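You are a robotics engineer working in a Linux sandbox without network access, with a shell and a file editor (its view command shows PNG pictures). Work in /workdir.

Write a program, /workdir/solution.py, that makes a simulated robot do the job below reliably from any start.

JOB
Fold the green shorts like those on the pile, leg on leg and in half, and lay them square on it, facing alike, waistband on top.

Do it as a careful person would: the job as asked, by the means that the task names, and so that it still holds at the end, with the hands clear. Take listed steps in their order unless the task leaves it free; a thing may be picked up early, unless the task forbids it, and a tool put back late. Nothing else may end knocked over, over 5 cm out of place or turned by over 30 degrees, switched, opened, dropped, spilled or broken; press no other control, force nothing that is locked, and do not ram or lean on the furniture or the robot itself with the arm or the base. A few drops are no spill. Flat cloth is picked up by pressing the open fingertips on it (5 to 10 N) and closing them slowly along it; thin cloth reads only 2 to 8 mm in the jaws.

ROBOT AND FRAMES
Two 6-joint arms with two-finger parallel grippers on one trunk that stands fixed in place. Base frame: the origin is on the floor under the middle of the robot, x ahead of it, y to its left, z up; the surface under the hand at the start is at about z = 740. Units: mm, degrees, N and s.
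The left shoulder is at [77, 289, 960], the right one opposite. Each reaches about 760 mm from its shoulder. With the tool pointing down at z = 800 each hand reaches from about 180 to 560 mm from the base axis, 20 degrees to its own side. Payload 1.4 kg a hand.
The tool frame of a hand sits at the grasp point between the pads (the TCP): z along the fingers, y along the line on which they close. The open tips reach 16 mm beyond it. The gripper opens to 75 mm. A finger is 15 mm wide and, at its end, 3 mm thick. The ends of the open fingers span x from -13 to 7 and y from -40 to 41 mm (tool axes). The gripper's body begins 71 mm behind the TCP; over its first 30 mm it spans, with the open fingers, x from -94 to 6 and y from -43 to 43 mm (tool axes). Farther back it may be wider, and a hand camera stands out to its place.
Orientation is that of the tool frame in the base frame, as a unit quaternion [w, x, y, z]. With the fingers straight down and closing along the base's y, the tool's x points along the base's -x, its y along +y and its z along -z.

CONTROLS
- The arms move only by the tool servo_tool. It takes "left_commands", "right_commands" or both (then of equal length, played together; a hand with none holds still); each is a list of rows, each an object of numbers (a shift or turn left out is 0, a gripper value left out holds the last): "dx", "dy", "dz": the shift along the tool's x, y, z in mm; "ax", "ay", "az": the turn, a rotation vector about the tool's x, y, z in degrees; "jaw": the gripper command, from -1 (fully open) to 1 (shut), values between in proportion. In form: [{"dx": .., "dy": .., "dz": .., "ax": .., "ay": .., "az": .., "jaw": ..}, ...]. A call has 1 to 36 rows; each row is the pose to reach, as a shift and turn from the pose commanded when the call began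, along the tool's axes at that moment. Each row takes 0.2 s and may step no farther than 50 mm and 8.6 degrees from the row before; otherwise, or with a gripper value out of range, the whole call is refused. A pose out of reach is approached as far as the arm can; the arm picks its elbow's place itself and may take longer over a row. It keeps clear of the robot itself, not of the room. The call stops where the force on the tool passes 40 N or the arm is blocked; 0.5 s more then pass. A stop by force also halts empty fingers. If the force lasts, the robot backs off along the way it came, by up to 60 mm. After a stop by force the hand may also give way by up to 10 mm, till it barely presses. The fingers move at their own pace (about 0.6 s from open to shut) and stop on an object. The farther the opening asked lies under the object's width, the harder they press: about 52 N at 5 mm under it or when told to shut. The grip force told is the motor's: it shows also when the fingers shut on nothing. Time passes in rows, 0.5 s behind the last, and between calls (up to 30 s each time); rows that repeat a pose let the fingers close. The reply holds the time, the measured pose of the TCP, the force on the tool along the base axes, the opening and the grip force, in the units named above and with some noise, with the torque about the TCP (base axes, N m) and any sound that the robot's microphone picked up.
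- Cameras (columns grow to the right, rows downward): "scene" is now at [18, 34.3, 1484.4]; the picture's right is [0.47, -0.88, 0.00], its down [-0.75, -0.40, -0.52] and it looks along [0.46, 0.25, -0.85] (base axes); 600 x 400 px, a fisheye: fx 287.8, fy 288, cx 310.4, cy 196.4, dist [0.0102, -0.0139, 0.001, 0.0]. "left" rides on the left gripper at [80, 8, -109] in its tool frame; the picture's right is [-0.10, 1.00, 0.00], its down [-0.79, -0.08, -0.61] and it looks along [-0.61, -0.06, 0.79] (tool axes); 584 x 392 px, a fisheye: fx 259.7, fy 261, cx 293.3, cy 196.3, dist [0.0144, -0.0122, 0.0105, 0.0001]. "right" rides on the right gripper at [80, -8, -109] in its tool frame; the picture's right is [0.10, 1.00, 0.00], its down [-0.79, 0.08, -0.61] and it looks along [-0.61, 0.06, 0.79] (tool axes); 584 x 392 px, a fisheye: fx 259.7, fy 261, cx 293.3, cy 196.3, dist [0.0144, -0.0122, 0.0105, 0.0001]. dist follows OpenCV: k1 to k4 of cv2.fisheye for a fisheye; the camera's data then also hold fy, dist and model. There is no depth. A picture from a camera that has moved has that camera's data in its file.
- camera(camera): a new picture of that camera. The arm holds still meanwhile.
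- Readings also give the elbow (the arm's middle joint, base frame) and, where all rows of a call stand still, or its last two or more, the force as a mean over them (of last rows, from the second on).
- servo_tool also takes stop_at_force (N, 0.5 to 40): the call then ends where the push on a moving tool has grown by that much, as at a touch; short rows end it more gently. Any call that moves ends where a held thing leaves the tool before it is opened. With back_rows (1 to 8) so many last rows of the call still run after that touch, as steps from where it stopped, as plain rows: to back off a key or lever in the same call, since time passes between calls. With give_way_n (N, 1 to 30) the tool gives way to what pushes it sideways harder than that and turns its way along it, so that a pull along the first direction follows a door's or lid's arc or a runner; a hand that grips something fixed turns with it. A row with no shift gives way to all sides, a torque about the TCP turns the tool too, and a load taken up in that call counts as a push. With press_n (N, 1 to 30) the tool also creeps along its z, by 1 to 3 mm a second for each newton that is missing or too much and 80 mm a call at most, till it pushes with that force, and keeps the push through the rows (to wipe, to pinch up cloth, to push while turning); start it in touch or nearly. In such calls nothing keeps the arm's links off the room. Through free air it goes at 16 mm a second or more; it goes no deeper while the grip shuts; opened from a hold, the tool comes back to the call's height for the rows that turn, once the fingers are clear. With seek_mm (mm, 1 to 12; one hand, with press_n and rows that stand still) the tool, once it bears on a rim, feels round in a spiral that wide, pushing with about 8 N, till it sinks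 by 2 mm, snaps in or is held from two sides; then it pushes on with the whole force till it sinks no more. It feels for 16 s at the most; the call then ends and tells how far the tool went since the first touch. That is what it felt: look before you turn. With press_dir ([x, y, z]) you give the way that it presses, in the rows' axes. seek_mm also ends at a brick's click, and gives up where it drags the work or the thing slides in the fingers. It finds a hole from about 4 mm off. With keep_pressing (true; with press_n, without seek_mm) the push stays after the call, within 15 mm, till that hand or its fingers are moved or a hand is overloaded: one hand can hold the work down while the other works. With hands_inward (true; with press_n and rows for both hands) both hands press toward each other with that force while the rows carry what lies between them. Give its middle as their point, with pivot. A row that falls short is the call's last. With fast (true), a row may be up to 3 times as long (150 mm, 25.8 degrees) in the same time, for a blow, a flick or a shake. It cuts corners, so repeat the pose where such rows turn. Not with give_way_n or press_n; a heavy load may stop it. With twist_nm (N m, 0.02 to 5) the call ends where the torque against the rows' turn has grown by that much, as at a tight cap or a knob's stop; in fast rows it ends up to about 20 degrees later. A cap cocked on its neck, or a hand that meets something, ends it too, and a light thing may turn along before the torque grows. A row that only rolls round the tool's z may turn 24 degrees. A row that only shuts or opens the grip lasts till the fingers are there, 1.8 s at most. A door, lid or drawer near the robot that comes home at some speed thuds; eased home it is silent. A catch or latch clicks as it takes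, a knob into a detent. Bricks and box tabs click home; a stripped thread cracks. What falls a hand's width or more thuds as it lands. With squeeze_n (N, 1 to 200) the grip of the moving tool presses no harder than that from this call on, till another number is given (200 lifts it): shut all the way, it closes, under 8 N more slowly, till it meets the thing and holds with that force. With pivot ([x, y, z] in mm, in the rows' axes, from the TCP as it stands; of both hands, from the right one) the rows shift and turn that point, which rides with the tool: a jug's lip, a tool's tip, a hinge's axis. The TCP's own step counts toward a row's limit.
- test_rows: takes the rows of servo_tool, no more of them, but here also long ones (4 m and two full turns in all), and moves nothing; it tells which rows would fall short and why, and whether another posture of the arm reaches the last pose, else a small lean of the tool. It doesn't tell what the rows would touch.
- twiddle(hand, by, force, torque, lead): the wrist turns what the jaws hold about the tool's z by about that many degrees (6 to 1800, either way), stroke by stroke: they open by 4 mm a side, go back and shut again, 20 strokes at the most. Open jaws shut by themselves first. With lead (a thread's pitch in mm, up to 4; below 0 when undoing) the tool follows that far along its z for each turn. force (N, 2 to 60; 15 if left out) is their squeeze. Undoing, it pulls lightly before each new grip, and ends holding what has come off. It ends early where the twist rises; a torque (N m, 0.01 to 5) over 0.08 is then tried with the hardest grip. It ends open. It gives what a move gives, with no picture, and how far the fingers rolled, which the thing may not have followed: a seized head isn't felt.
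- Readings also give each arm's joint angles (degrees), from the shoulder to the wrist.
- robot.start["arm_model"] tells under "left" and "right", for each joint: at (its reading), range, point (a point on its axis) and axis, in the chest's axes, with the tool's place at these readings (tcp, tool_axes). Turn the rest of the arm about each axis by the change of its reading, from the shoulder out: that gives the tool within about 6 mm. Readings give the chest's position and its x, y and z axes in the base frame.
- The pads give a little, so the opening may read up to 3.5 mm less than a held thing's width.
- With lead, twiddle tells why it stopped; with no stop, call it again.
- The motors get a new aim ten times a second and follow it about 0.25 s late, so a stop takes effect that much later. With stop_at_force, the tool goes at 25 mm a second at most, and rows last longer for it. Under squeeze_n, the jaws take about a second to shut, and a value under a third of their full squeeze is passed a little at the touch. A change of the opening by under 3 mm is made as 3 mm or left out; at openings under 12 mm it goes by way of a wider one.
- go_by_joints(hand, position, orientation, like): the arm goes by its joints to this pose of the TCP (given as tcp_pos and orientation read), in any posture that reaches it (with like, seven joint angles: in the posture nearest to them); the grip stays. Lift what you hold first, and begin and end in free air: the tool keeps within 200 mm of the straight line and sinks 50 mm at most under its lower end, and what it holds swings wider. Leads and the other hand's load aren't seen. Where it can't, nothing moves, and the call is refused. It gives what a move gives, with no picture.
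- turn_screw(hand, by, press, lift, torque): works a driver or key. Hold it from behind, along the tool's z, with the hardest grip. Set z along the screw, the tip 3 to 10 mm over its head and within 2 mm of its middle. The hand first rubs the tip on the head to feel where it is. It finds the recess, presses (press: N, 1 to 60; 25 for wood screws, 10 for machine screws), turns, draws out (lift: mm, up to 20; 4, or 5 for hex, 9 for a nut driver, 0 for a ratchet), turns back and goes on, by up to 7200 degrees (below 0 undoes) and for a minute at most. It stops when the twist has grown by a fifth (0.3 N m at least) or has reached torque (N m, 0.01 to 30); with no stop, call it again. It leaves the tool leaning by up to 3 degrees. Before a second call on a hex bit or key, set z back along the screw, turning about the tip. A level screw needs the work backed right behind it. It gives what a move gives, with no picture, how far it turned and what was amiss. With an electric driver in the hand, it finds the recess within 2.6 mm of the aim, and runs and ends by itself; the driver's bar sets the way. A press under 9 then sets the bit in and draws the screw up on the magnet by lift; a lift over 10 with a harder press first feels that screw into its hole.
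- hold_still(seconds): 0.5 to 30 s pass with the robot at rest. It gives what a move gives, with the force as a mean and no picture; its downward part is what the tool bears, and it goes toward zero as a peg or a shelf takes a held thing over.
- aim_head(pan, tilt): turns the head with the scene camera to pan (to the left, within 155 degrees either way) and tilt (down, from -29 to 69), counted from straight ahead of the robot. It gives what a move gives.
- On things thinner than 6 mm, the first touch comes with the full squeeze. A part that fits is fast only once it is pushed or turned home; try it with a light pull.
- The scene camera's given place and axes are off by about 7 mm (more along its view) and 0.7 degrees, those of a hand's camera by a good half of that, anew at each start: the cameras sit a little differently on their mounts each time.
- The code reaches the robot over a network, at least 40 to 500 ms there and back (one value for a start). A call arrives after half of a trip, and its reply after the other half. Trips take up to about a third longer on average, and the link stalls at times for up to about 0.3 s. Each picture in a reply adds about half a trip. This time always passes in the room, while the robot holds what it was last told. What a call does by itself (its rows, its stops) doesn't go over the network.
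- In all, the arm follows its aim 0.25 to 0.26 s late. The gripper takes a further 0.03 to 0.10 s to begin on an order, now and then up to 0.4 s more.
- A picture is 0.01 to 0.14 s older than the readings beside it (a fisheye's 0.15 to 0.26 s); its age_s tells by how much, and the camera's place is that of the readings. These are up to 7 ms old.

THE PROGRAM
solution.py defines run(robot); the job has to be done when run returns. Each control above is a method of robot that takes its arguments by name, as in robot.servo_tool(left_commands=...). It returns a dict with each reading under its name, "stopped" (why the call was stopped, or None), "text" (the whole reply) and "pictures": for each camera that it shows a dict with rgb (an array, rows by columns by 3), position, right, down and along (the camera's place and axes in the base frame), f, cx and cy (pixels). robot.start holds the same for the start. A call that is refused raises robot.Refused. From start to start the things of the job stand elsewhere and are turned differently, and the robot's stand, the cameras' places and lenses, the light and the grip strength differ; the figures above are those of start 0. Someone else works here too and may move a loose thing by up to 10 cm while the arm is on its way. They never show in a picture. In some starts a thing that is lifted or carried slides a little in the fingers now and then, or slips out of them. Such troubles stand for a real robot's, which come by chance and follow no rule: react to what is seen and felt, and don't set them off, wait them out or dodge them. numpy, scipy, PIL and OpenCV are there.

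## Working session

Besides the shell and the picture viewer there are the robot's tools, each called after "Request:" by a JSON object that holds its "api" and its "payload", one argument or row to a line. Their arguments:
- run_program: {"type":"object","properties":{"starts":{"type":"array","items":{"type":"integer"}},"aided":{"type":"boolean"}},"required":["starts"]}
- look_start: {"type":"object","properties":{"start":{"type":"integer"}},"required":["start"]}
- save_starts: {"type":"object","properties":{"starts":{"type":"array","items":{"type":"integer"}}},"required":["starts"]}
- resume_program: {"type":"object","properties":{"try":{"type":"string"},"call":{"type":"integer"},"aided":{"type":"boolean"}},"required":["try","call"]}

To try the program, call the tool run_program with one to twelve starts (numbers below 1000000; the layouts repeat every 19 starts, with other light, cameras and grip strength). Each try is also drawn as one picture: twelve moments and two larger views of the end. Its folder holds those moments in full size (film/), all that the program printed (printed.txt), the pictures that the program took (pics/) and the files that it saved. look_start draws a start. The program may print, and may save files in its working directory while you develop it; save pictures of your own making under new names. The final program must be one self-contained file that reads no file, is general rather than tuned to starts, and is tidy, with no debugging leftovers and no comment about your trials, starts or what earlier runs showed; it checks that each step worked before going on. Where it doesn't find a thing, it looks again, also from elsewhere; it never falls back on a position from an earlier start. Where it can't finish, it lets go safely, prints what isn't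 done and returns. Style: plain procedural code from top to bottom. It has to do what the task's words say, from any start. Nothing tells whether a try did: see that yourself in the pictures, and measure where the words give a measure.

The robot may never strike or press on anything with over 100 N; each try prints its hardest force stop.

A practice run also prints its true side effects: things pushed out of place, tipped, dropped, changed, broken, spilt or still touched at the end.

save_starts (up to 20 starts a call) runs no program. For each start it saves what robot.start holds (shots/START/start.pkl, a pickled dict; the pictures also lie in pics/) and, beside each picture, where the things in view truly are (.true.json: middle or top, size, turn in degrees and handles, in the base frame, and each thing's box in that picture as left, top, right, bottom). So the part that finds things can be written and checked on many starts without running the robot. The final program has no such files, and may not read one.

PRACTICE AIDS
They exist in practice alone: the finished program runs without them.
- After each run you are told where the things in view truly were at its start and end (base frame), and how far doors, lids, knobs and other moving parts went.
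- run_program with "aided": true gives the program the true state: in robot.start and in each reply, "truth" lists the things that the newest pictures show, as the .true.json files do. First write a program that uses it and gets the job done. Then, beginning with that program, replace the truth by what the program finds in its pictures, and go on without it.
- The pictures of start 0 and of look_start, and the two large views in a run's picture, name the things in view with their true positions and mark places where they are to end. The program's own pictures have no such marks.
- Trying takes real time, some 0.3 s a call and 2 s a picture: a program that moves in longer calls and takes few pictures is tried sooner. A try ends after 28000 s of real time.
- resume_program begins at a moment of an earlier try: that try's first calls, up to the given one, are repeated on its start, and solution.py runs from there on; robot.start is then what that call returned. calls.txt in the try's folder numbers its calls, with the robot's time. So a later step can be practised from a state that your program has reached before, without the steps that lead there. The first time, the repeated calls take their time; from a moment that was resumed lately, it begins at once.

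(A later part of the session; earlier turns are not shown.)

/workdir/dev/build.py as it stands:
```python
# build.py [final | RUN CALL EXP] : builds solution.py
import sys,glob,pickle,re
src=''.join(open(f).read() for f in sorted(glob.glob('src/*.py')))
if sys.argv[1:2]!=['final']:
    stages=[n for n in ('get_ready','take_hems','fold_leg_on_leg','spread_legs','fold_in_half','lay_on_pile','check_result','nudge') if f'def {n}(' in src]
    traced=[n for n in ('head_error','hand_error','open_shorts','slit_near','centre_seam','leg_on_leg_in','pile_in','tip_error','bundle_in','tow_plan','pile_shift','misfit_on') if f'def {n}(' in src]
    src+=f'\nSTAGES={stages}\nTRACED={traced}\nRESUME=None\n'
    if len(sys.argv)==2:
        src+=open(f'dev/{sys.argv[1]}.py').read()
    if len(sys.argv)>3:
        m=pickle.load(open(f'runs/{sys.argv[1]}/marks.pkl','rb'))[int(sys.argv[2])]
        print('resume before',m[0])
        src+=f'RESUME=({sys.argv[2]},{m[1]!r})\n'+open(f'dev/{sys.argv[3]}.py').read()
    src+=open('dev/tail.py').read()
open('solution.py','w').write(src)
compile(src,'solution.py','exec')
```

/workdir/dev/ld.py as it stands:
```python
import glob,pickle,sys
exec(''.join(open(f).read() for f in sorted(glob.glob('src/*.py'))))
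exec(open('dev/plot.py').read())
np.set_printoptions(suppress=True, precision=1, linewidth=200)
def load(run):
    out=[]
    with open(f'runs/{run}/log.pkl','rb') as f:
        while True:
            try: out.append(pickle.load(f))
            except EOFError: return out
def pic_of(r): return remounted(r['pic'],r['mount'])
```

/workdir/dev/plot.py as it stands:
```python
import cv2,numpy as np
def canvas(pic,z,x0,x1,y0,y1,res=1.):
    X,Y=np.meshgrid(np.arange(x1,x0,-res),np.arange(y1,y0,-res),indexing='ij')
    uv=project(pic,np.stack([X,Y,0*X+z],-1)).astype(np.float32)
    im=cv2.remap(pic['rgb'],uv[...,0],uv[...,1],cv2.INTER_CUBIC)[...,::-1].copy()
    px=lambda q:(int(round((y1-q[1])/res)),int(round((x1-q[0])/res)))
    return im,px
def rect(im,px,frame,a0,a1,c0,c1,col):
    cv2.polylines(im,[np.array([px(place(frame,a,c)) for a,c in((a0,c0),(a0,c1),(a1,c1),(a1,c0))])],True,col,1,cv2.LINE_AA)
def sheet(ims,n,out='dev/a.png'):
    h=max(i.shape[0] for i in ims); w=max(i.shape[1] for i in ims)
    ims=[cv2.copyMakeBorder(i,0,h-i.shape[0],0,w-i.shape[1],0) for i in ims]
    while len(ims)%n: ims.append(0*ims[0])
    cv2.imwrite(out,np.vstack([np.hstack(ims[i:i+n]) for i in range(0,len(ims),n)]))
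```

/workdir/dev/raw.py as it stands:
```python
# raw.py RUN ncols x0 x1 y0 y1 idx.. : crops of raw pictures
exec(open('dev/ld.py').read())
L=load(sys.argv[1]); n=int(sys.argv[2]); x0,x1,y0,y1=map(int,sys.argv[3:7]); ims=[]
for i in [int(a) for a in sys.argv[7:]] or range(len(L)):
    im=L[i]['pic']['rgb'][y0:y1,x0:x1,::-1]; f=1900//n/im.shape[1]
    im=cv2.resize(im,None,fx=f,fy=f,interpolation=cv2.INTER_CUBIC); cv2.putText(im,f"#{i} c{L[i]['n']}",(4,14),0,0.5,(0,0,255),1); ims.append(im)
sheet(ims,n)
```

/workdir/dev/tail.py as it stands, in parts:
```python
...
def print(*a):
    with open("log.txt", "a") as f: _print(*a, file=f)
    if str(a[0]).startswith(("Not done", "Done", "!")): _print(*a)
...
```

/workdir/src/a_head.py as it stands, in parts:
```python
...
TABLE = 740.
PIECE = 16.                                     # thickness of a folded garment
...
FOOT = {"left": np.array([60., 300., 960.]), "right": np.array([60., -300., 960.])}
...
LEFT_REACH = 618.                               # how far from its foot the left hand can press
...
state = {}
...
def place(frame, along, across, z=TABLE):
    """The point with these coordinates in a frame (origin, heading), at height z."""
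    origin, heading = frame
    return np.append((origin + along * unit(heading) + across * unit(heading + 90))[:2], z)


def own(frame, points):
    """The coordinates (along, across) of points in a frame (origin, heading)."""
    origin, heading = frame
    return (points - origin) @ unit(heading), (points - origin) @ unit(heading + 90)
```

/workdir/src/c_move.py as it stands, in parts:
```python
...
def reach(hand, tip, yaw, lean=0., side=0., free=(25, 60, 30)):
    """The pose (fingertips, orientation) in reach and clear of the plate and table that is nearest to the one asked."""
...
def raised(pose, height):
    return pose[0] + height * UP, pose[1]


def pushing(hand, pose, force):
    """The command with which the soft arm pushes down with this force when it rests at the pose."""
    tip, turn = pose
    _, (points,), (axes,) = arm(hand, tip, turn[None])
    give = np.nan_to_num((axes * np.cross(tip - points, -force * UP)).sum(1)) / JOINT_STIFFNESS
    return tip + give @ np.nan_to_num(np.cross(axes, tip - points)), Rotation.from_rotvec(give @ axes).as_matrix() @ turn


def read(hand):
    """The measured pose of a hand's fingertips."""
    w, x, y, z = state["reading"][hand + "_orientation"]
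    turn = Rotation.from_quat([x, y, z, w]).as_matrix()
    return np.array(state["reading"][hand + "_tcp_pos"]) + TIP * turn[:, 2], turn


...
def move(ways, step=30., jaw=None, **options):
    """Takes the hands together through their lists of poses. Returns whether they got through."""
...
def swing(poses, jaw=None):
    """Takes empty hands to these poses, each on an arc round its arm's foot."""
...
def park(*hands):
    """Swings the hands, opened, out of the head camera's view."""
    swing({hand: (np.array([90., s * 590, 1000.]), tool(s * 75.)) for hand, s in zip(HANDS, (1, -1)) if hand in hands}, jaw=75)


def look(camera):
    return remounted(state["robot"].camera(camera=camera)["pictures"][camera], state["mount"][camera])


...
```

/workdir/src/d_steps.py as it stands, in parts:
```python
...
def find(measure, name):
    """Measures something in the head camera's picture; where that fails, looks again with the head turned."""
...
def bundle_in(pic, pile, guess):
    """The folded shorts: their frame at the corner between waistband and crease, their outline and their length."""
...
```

View /workdir/dev/a.png

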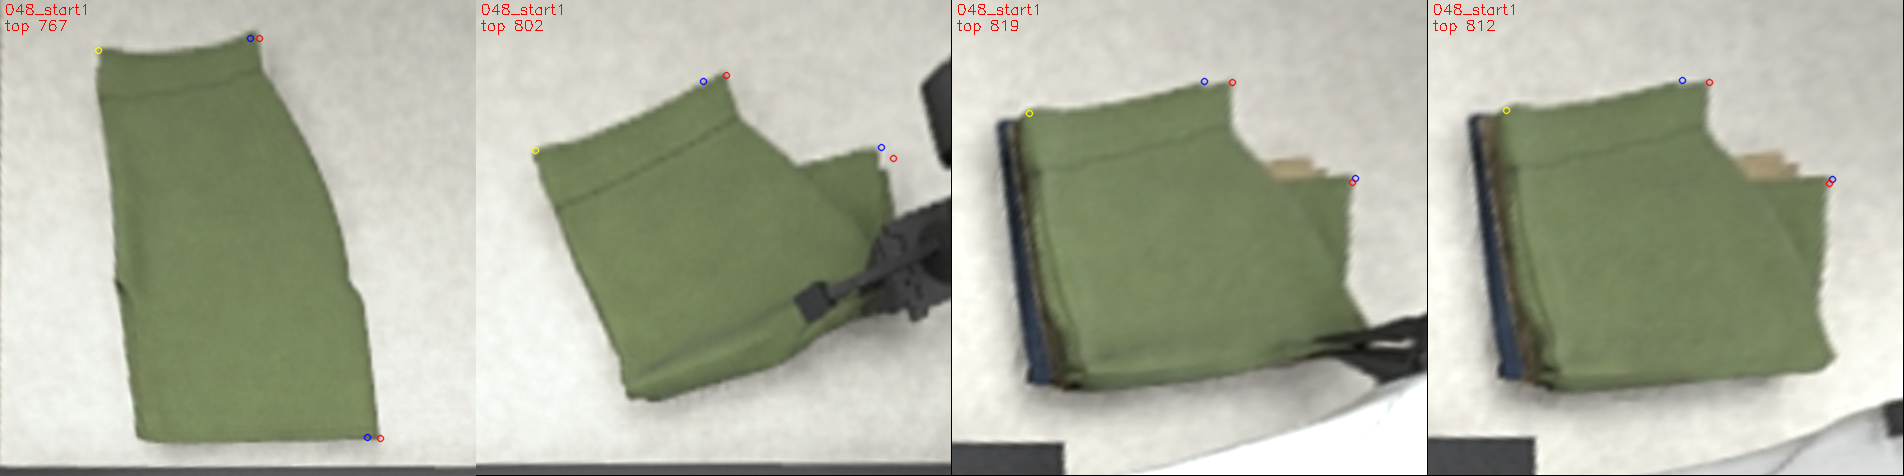

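```bash
cd /workdir && python3 dev/fin.py 045,048 2; cut -c1-230 runs/048_start1/log.txt | sed -n '/lay_on_pile/,$p'
```

```text
runs/045_start1 centre [-18.8  16.8] corners [[52.0, -130.0], [46.0, -136.0], [138.0, -58.0], [141.0, -37.0], [141.0, 137.0]] top 804.0
runs/048_start1 centre [-32.2  22.7] corners [[19.0, -147.0], [15.0, -144.0], [126.0, -45.0], [132.0, -20.0], [127.0, 150.0]] top 812.0
===== lay_on_pile after call 75
  76 look#4 scene
        TRUTH green shorts {'centre': [383, -19, 751], 'top_z': 802, 'own_corners': [[486, -168, 755], [476, -180, 742], [554, -21, 764], [549, 0, 748]], 'neck': [483, 160, 759]}
      bundle_in {'frame': [[476.6, 161.7, 0.0], 23.0], 'length': 263.5}
      plan from [[333.3, -146.5, 0.0], 23.0, [275.4, -707.5, 0.0], 8.5] dist 776 end [[275.6, -707.9, 0.0], 8.7]
  77 servo t=138.3 [35s] R [ 518 -258  833] [-20   0  25] F=[-4  1 -1] M=0.00 w=7.2 g=27  
  78 look#5 scene
        TRUTH green shorts {'centre': [461, -146, 762], 'top_z': 859, 'own_corners': [[639, -182, 752], [638, -204, 741], [581, -27, 765], [563, -17, 748]], 'neck': [402, 46, 760]}
      bundle_in {'frame': [[396.9, 46.6, 0.0], 68.2], 'length': 260.0}
      plan from [[517.8, -257.9, 0.0], 68.2, [289.1, -702.8, 0.0], 8.5] dist 574 end [[289.3, -703.3, 0.0], 8.7]
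  79 servo t=141.5 [28s] R [ 556 -399  819] [-32   3  25] F=[ 6 -2 -2] M=0.03 w=7.2 g=27  
  80 look#6 scene
        TRUTH green shorts {'centre': [518, -265, 758], 'top_z': 842, 'own_corners': [[690, -327, 752], [686, -347, 741], [657, -167, 765], [642, -154, 748]], 'neck': [495, -63, 760]}
        TRUTH radio {'centre': [787, -752, 836], 'yaw': -98}
      bundle_in {'frame': [[488.5, -60.8, 0.0], 57.8], 'length': 263.6}
      plan from [[556.1, -398.6, 0.0], 57.8, [279.1, -716.4, 0.0], 8.5] dist 428 end [[279.3, -716.9, 0.0], 8.7]
  81 servo t=144.3 [27s] R [ 470 -481  836] [-59  -1  25] F=[ 4 -2 -1] M=-0.01 w=7.2 g=27  
  82 look#7 scene
        TRUTH green shorts {'centre': [491, -349, 762], 'top_z': 858, 'own_corners': [[612, -485, 752], [597, -502, 741], [659, -325, 765], [651, -306, 748]], 'neck': [559, -159, 760]}
        TRUTH radio volume knob {'centre': [729, -796, 796]}
      bundle_in {'frame': [[551.6, -154.5, 0.0], 32.0], 'length': 256.4}
      plan from [[469.6, -480.7, 0.0], 32.0, [286.2, -711.5, 0.0], 8.5] dist 297 end [[286.5, -711.9, 0.0], 8.7]
  83 servo t=146.7 [26s] R [ 401 -551  832] [-72  -1  25] F=[ 3 -2 -1] M=0.06 w=7.2 g=27  
  84 look#8 scene
        TRUTH green shorts {'centre': [454, -417, 768], 'top_z': 854, 'own_corners': [[548, -563, 752], [534, -567, 742], [623, -424, 766], [618, -405, 748]], 'neck': [555, -244, 760]}
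        TRUTH radio tuning knob {'centre': [722, -842, 796]}
      bundle_in {'frame': [[546.3, -236.7, 0.0], 22.0], 'length': 258.9}
      plan from [[401.5, -551.0, 0.0], 20.0, [286.5, -723.9, 0.0], 8.5] dist 210 end [[286.6, -724.4, 0.0], 9.1]
  85 servo t=148.5 [23s] R [ 373 -614  841] [-72  -1  25] F=[-2  5 -1] M=0.02 w=7.2 g=26  
  86 look#9 scene
        TRUTH green shorts {'centre': [427, -477, 777], 'top_z': 864, 'own_corners': [[527, -622, 784], [521, -623, 772], [594, -489, 759], [586, -468, 745]], 'neck': [529, -307, 760]}
      bundle_in {'frame': [[520.9, -300.8, 0.0], 21.0], 'length': 262.3}
      plan from [[373.3, -613.6, 0.0], 19.0, [289.0, -725.6, 0.0], 8.5] dist 142 end [[288.5, -725.9, 0.0], 9.2]
  87 servo t=149.9 [15s] R [ 358 -644  822] [-72  -1  25] F=[-2  6 -1] M=0.00 w=7.2 g=26  
  88 look#10 scene
        TRUTH green shorts {'centre': [417, -502, 776], 'top_z': 844, 'own_corners': [[519, -647, 785], [514, -648, 773], [584, -515, 756], [575, -493, 744]], 'neck': [520, -333, 758]}
      bundle_in {'frame': [[508.9, -327.3, 0.0], 21.5], 'length': 263.2}
      plan from [[357.8, -644.4, 0.0], 19.5, [282.5, -727.5, 0.0], 8.5] dist 113 end [[282.0, -727.6, 0.0], 9.0]
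  89 servo t=151.3 [13s] R [ 338 -671  812] [-73  -1  26] F=[-2  8 -1] M=-0.01 w=7.2 g=26  
  90 look#11 scene
        TRUTH green shorts {'centre': [405, -527, 778], 'top_z': 834, 'own_corners': [[502, -676, 786], [497, -676, 774], [574, -546, 757], [564, -524, 744]], 'neck': [515, -361, 757]}
      bundle_in {'frame': [[503.8, -358.5, 0.0], 19.9], 'length': 262.4}
      plan from [[338.1, -670.8, 0.0], 17.9, [277.0, -726.2, 0.0], 8.5] dist 83 end [[277.1, -726.4, 0.0], 8.7]
  91 servo t=152.8 [14s] R [ 307 -692  803] [-77  -2  26] F=[1 5 0] M=-0.05 w=7.2 g=27  
  92 look#12 scene
        TRUTH green shorts {'centre': [388, -551, 781], 'top_z': 824, 'own_corners': [[471, -708, 785], [467, -707, 774], [556, -585, 766], [548, -562, 750]], 'neck': [515, -398, 754]}
      bundle_in {'frame': [[508.8, -391.6, 0.0], 13.7], 'length': 268.9}
      plan from [[307.2, -692.4, 0.0], 13.7, [263.2, -726.3, 0.0], 8.5] dist 54 end [[267.2, -728.0, 0.0], 7.9]
  93 servo t=154.2 [16s] R [ 270 -731  801] [-81  -1  26] F=[1 7 0] M=-0.02 w=7.2 g=27  
  94 look#13 scene
        TRUTH green shorts {'centre': [358, -593, 782], 'top_z': 822, 'own_corners': [[435, -752, 785], [432, -750, 774], [524, -634, 790], [525, -608, 779]], 'neck': [493, -442, 793]}
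      bundle_in {'frame': [[486.1, -432.8, 0.0], 10.4], 'length': 267.4}
      plan from [[270.2, -730.9, 0.0], 10.4, [265.5, -735.7, 0.0], 8.5] dist 8 end [[262.6, -734.5, 0.0], 9.0]
  95 servo t=155.4 [13s] R [ 264 -734  798] [-80  -1  27] F=[0 8 1] M=-0.08 w=7.2 g=27  
  96 look#14 scene
        TRUTH green shorts {'centre': [355, -596, 782], 'top_z': 819, 'own_corners': [[430, -757, 785], [427, -754, 774], [521, -640, 790], [522, -614, 779]], 'neck': [492, -448, 792]}
      bundle_in {'frame': [[484.7, -435.3, 0.0], 10.0], 'length': 268.1}
      plan from [[264.3, -734.0, 0.0], 10.0, [263.1, -737.8, 0.0], 8.5] dist 5 end [[259.6, -736.3, 0.0], 9.1]
  97 servo t=156.8 [15s] R [ 262 -737  797] [-80  -1  15] F=[2 1 2] M=-0.18 w=7.2 g=27  
  98 servo t=157.8 [11s] R [ 256 -740  795] [-80   0  13] F=[0 3 0] M=-0.02 w=36.2 g=0  
  99 servo t=159.3 [14s] R [ 235 -750  861] [-81   1  13] F=[0 1 0] M=-0.03 w=36.2 g=0  TEXT right hand out of reach, approached as far as the arm can: row 4 (row 4: joint 4 at its end (1 is at the shoulder); short by 22.0 mm and 
 100 servo t=161.1 [2s] R [  91 -594  998] [-75  -1   0] F=[ 0 -3  2] M=-0.01 w=75.0 g=0  
 101 look#15 scene
        TRUTH green shorts {'centre': [350, -601, 781], 'top_z': 812, 'own_corners': [[424, -762, 784], [420, -759, 774], [516, -646, 790], [518, -620, 779]], 'neck': [490, -453, 792]}
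```

View /workdir/dev/a.png

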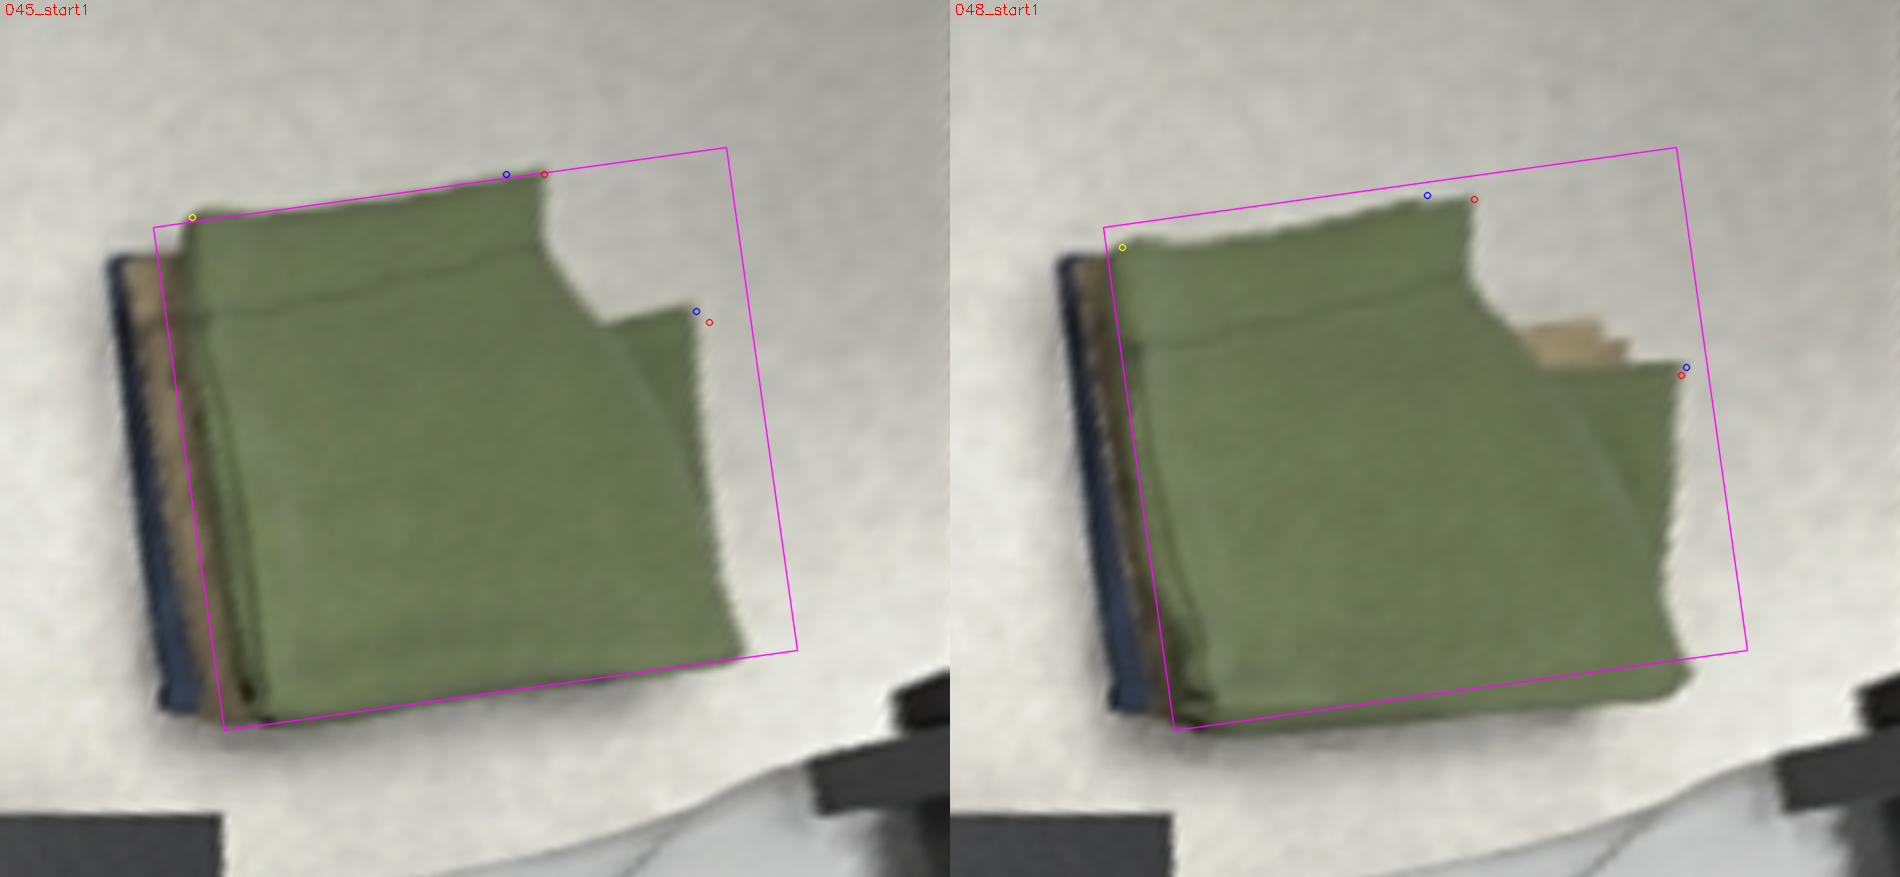

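View /workdir/runs/048_start1/film.png

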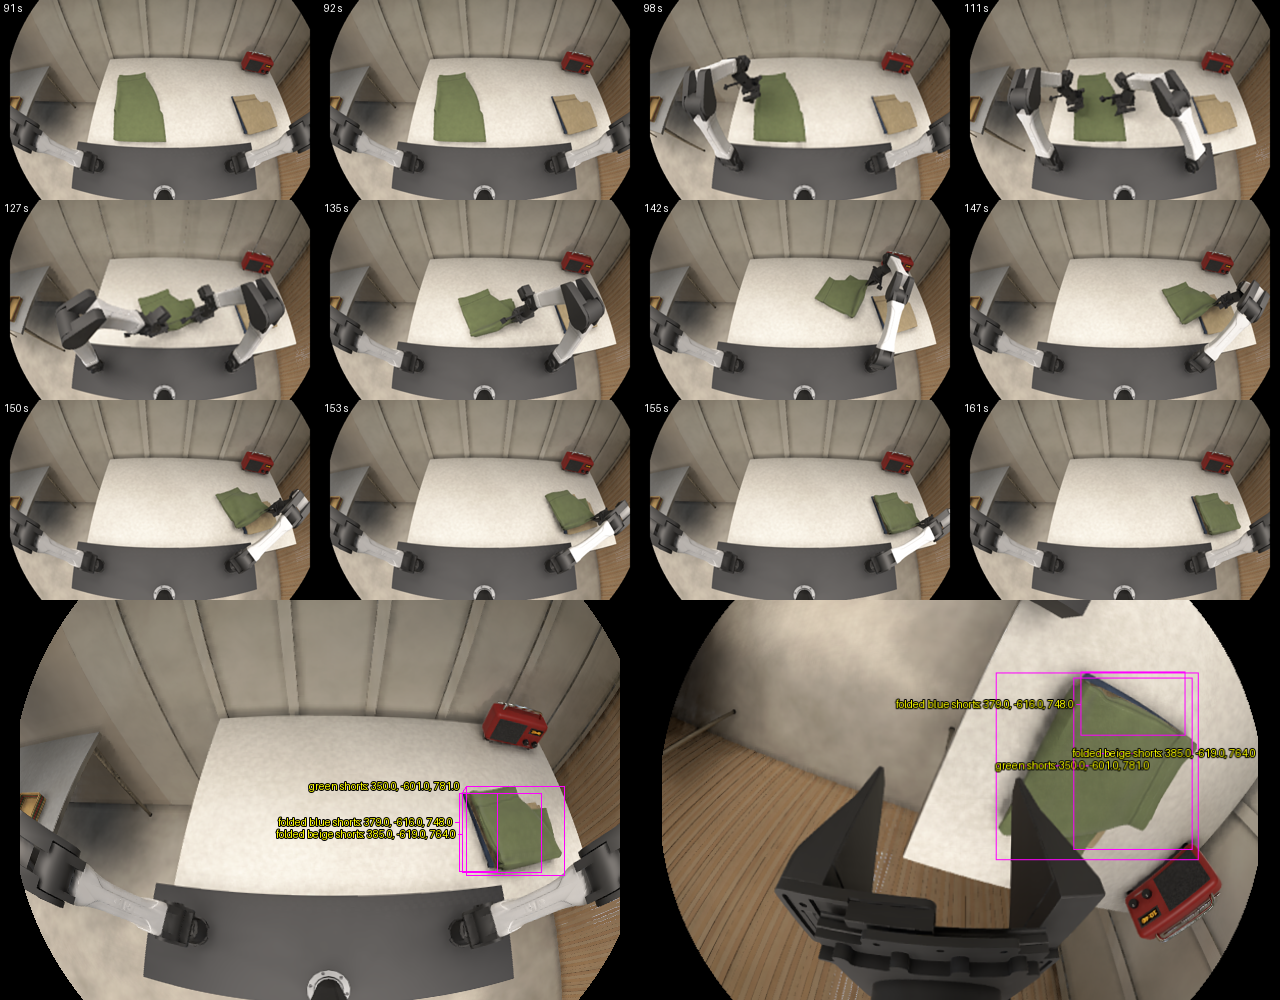

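```bash
cd /workdir && cat > dev/x5.py <<'E'
def resumed(*a):
    folded = find(leg_on_leg_in, "the shorts, folded leg on leg")
    fr=folded["frame"]; h=fr[1]
    first=True
    for al in (-100,-160,-220,-280):
        pose=reach("left",place(fr,al,-10,TABLE+2),h,0,0,free=(12,50,0))
        if first: swing({"left":raised(pose,60)},jaw=0); first=False
        move({"left":[raised(pose,40),pushing("left",pose,15),pushing("left",pose,15),pushing("left",pose,15)]},step=20)
        move({"left":[raised(pose,50)]})
    park("left")
    look("scene")
E
python3 dev/build.py 043_start1 54 x5
```

```text
resume before fold_in_half
```

Request:
{"api": "resume_program", "payload": {
  "try": "043_start1",
  "call": 54,
  "aided": true
}}

```text
start 1: the program ran to its end; ended at 116 s after 12 calls; force stops 0; side effects: none; picture: runs/049_start1/film.png
truly, at the start (base frame, mm): green shorts middle [528.0, -65.0, 743.0], its own corners (two of the hem, then the upper outer ends) [[272.0, 237.0, 746.0], [309.0, -396.0, 747.0], [781.0, -249.0, 747.0], [757.0, 143.0, 751.0]], the middle of its top edge [770.0, -51.0, 742.0], 100% lying open; folded beige shorts middle [385.0, -619.0, 764.0], turned -82.0 degrees; folded blue shorts middle [379.0, -616.0, 748.0], turned -84.0 degrees
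truly, at the end (base frame, mm): green shorts middle [450.0, 179.0, 745.0], its own corners (two of the hem, then the upper outer ends) [[222.0, 5.0, 741.0], [221.0, -10.0, 745.0], [691.0, 134.0, 767.0], [691.0, 145.0, 748.0]], the middle of its top edge [678.0, 324.0, 756.0], 51% lying open; folded beige shorts middle [385.0, -619.0, 764.0], turned -82.0 degrees; folded blue shorts middle [379.0, -616.0, 748.0], turned -84.0 degrees
```

```bash
cd /workdir && cut -c1-200 runs/049_start1/log.txt; python3 dev/raw.py 049_start1 2 170 350 100 290
```

```text
  55 look#0 scene
        TRUTH green shorts {'centre': [451, 178, 746], 'top_z': 767, 'own_corners': [[222, 5, 741], [221, -10, 745], [692, 133, 767], [692, 144, 748]], 'neck': [678, 323, 756]}
        TRUTH folded beige shorts {'centre': [385, -619, 764], 'yaw': -82}
        TRUTH folded blue shorts {'centre': [379, -616, 748], 'yaw': -84}
      leg_on_leg_in {'frame': [[668.1, 324.2, 0.0], 5.5], 'length': 475.1, 'width': 289.0}
  56 servo t=95.8 [5s] L [572 305 808] [5 8 0] F=[-5  0  0] M=0.04 w=0.0 g=35  
  57 servo t=98.2 [13s] L [557 305 741] [5 4 0] F=[ 0  0 16] M=0.00 w=0.0 g=35  
  58 servo t=99.7 [12s] L [567 304 781] [5 6 0] F=[-4  0  0] M=0.08 w=0.0 g=35  
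  59 servo t=102.5 [14s] L [507 302 742] [ 5 -1  0] F=[-2  1 14] M=0.03 w=0.0 g=35  
  60 servo t=103.9 [11s] L [505 303 783] [ 6 -1  0] F=[ 2  0 -1] M=-0.01 w=0.0 g=36  
  61 servo t=106.5 [11s] L [447 296 742] [5 0 0] F=[ 0  1 14] M=0.00 w=0.0 g=35  
  62 servo t=107.8 [10s] L [447 295 785] [ 5 -1  0] F=[-1  1 -1] M=0.04 w=0.0 g=35  
  63 servo t=110.4 [9s] L [388 290 741] [5 0 0] F=[-2  0 14] M=0.02 w=0.0 g=35  
  64 servo t=111.6 [9s] L [389 289 787] [ 6 -1  0] F=[ 1 -1 -1] M=0.03 w=0.0 g=36  
  65 servo t=115.5 [5s] L [ 89 592 995] [75  0  0] F=[0 1 0] M=-0.06 w=75.0 g=0  
  66 look#1 scene
        TRUTH green shorts {'centre': [450, 179, 745], 'top_z': 767, 'own_corners': [[222, 5, 741], [221, -10, 745], [691, 134, 767], [691, 145, 748]], 'neck': [678, 324, 756]}
```

View /workdir/dev/a.png

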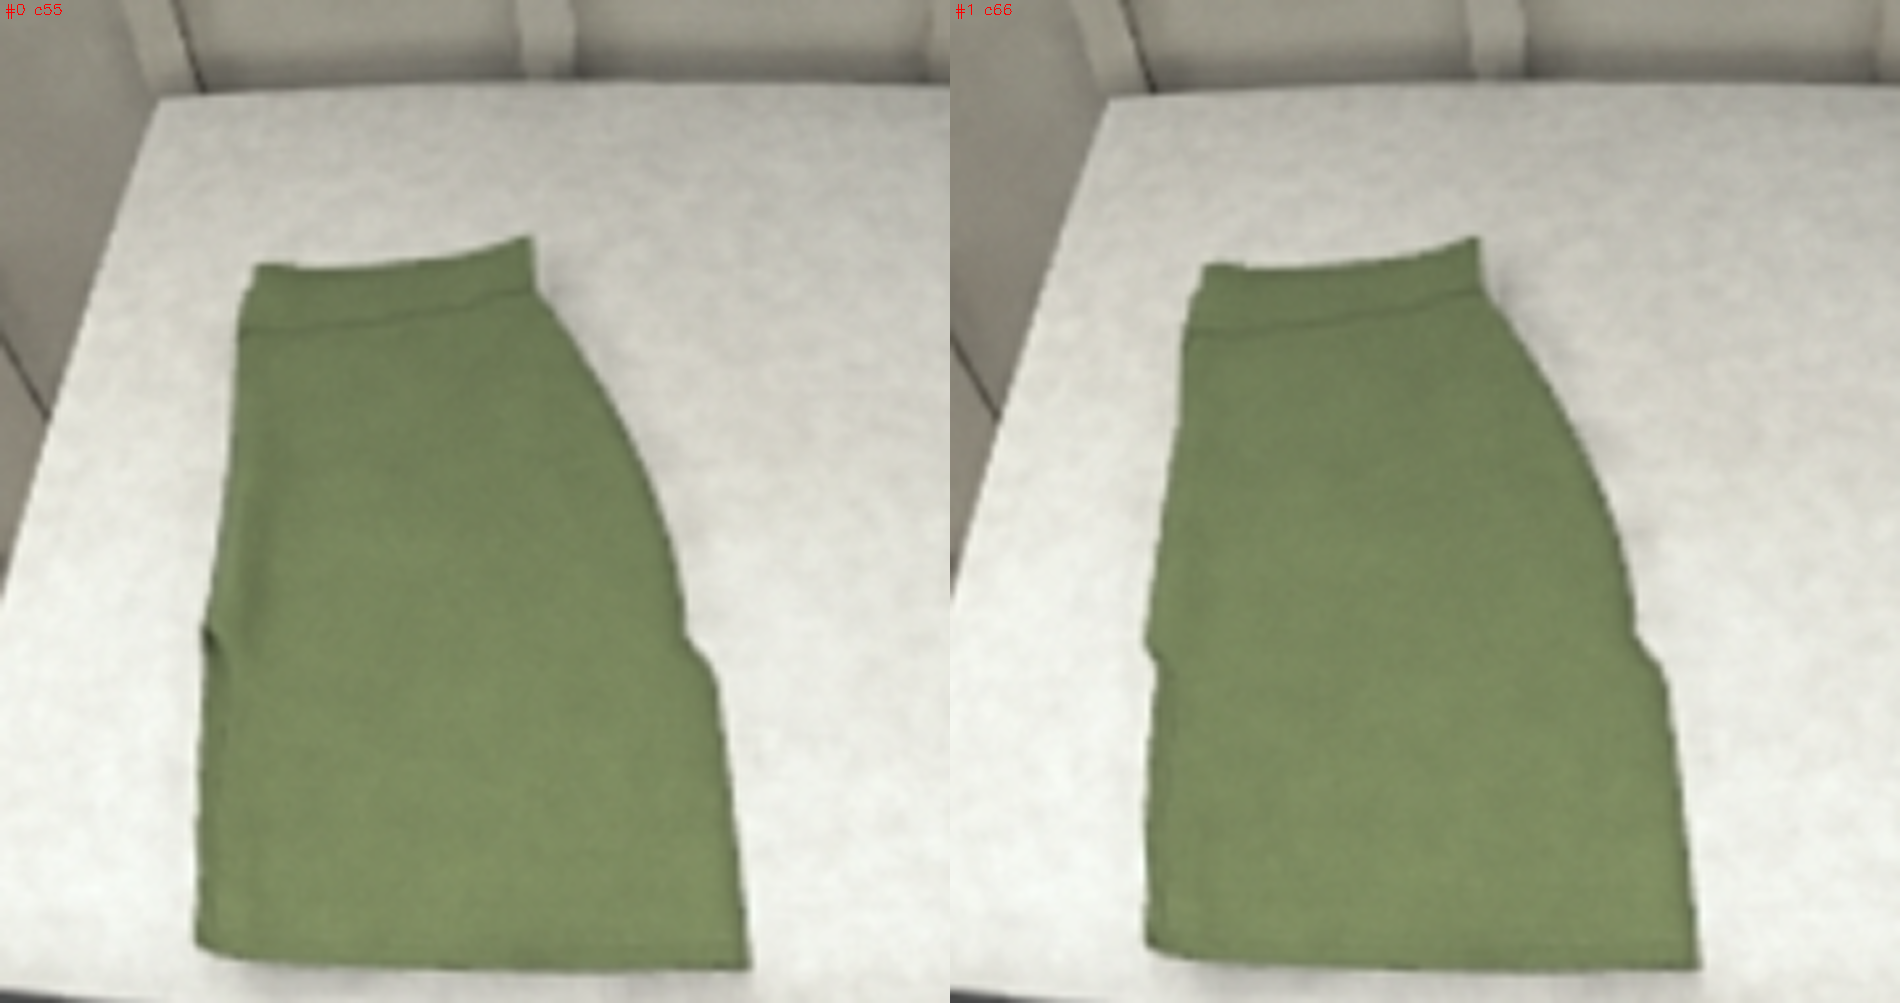

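```bash
cd /workdir && python3 - <<'E'
s=open('src/c_move.py').read()
s+='''

def pat(hand, spots, yaw):
    """Presses the folds flat at these spots with the fingertips a little apart; leaves out those beyond reach."""
    poses = [reach(hand, spot, yaw, free=(40, 50, 0)) for spot in spots if np.linalg.norm((spot - FOOT[hand])[:2]) < LEFT_REACH]
    swing({hand: raised(poses[0], 70)}, jaw=16)
    move({hand: [way for pose in poses for way in (raised(pose, 45), raised(pose, 15), *[pushing(hand, pose, 13)] * 3, raised(pose, 45))]})
'''
open('src/c_move.py','w').write(s)
E
cat > dev/x6.py <<'E'
def resumed(*a):
    pile={"frame":(np.array([385.,-611.9,0]),8.5),"length":270,"width":299}
    state["stage"]="lay_on_pile"
    b=bundle_in(look("scene"),pile,8); fr=b["frame"]; L=b["length"]
    pat("right",[place(fr,al,-14,TABLE+2*PIECE+5) for al in np.linspace(-25,-L+18,5)],fr[1])
    park("right"); look("scene")
    pat("right",[place(fr,-L+14,c,TABLE+2*PIECE+5) for c in np.linspace(-65,-235,4)],fr[1]-90)
    park("right"); look("scene")
E
python3 dev/build.py 045_start1 102 x6
```

```text
resume before lay_on_pile
```

Request:
{"api": "resume_program", "payload": {
  "try": "045_start1",
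  "call": 102,
  "aided": true
}}

```text
start 1: the program ran to its end; ended at 194 s after 11 calls; force stops 0; side effects: none; picture: runs/050_start1/film.png
truly, at the start (base frame, mm): green shorts middle [528.0, -65.0, 743.0], its own corners (two of the hem, then the upper outer ends) [[272.0, 237.0, 746.0], [309.0, -396.0, 747.0], [781.0, -249.0, 747.0], [757.0, 143.0, 751.0]], the middle of its top edge [770.0, -51.0, 742.0], 100% lying open; folded beige shorts middle [385.0, -619.0, 764.0], turned -82.0 degrees; folded blue shorts middle [379.0, -616.0, 748.0], turned -84.0 degrees
truly, at the end (base frame, mm): green shorts middle [362.0, -604.0, 780.0], its own corners (two of the hem, then the upper outer ends) [[455.0, -739.0, 784.0], [449.0, -747.0, 774.0], [528.0, -651.0, 797.0], [530.0, -634.0, 779.0]], the middle of its top edge [502.0, -462.0, 784.0], 31% lying open; folded beige shorts middle [385.0, -619.0, 764.0], turned -82.0 degrees; folded blue shorts middle [379.0, -616.0, 748.0], turned -84.0 degrees
truly, parts that move: radio volume knob turns from 0 (shut) to 270 (open) degrees: 0 at the start, 0 to 0 on the way, 0 at the end; radio tuning knob turns from 0 (shut) to 270 (open) degrees: 0 at the start, 0 to 0 on the way, 0 at the end
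```

```bash
cd /workdir && cut -c1-200 runs/050_start1/log.txt; cat > dev/fa.py <<'E'
# fa.py RUN ncols idx.. : chosen head pictures round the pile with its true box
exec(open('dev/ld.py').read())
L=load(sys.argv[1]); n=int(sys.argv[2]); ims=[]
T={t['name']:t for q in L for t in q['truth'] or []}; b=T['folded beige shorts']; fr=(np.array(b['centre'],float),b['yaw']+90); c=fr[0]
for i in map(int,sys.argv[3:]):
    r=L[i]; im,px=canvas(pic_of(r),782,c[0]-200,c[0]+200,c[1]-220,c[1]+220,440/(1900//n))
    im=np.clip(im*(215/np.percentile(im,90)),0,255).astype(np.uint8); rect(im,px,fr,-139,139,-158.5,158.5,(255,0,255))
    for t in r['truth']:
        if 'neck' in t: print(i,'centre',np.array(own(fr,np.array(t['centre'],float))),t['centre'][2],'corners',np.array(own(fr,np.array([*t['own_corners'],t['neck']],float))).T.round().tolist(),'top',t['top_z'],{k:v for k,v in t.items() if k not in ('centre','own_corners','neck','top_z','name')})
    ims.append(im)
sheet(ims,n)
E
python3 dev/fa.py 050_start1 3 0 1 2
```

```text
 103 look#0 scene
        TRUTH green shorts {'centre': [364, -605, 781], 'top_z': 804, 'own_corners': [[455, -740, 784], [449, -747, 773], [530, -657, 791], [530, -636, 776]], 'neck': [506, -464, 792]}
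        TRUTH folded beige shorts {'centre': [385, -619, 764], 'yaw': -82}
        TRUTH folded blue shorts {'centre': [379, -616, 748], 'yaw': -84}
      bundle_in {'frame': [[500.3, -452.2, 0.0], 8.0], 'length': 277.7}
 104 servo t=166.4 [4s] R [ 471 -471  845] [7 0 0] F=[-4  3 -1] M=-0.02 w=15.7 g=0  
 105 servo t=174.2 [67s] R [ 297 -489  776] [ 8 -1  1] F=[-1  2 14] M=0.11 w=15.6 g=0  
 106 servo t=177.5 [28s] R [ 239 -499  814] [ 8 -1  1] F=[ 1 -2 -2] M=-0.01 w=15.7 g=0  
 107 servo t=180.6 [4s] R [  89 -589 1000] [-74   0   0] F=[ 0  4 -2] M=-0.01 w=75.0 g=0  
 108 look#1 scene
        TRUTH green shorts {'centre': [363, -604, 781], 'top_z': 799, 'own_corners': [[455, -739, 784], [449, -747, 774], [528, -650, 797], [530, -634, 778]], 'neck': [502, -461, 784]}
 109 servo t=182.7 [2s] R [ 244 -556  851] [-82   0   0] F=[0 0 2] M=0.01 w=15.5 g=0  
 110 servo t=190.5 [76s] R [ 267 -722  780] [-82   0  -1] F=[ 0  0 14] M=-0.04 w=15.5 g=0  
 111 servo t=191.7 [16s] R [ 268 -719  815] [-82  -1  -1] F=[-1  3 -1] M=-0.02 w=15.5 g=0  
 112 servo t=193.8 [4s] R [  88 -596  997] [-75   0   0] F=[ 0 -1  0] M=-0.00 w=75.0 g=0  
 113 look#2 scene
        TRUTH green shorts {'centre': [362, -604, 780], 'top_z': 798, 'own_corners': [[455, -739, 784], [449, -747, 774], [528, -651, 797], [530, -634, 779]], 'neck': [502, -462, 784]}
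0 centre [-18.8  16.8] 781.0 corners [[52.0, -130.0], [46.0, -136.0], [138.0, -58.0], [141.0, -37.0], [141.0, 137.0]] top 804.0 {'corners': [[231.0, -498.0, 795.0], [264.0, -768.0, 788.0], [530.0, -657.0, 791.0], [506.0, -464.0, 792.0]], 'lies_open': 0.31}
1 centre [-19.7  17.9] 781.0 corners [[53.0, -129.0], [46.0, -136.0], [137.0, -51.0], [142.0, -35.0], [138.0, 140.0]] top 799.0 {'corners': [[224.0, -494.0, 785.0], [265.0, -767.0, 790.0], [528.0, -650.0, 797.0], [502.0, -461.0, 784.0]], 'lies_open': 0.31}
2 centre [-20.7  18.1] 780.0 corners [[53.0, -129.0], [46.0, -136.0], [137.0, -52.0], [142.0, -35.0], [138.0, 139.0]] top 798.0 {'corners': [[222.0, -497.0, 785.0], [262.0, -766.0, 789.0], [528.0, -651.0, 797.0], [502.0, -462.0, 784.0]], 'lies_open': 0.31}
```

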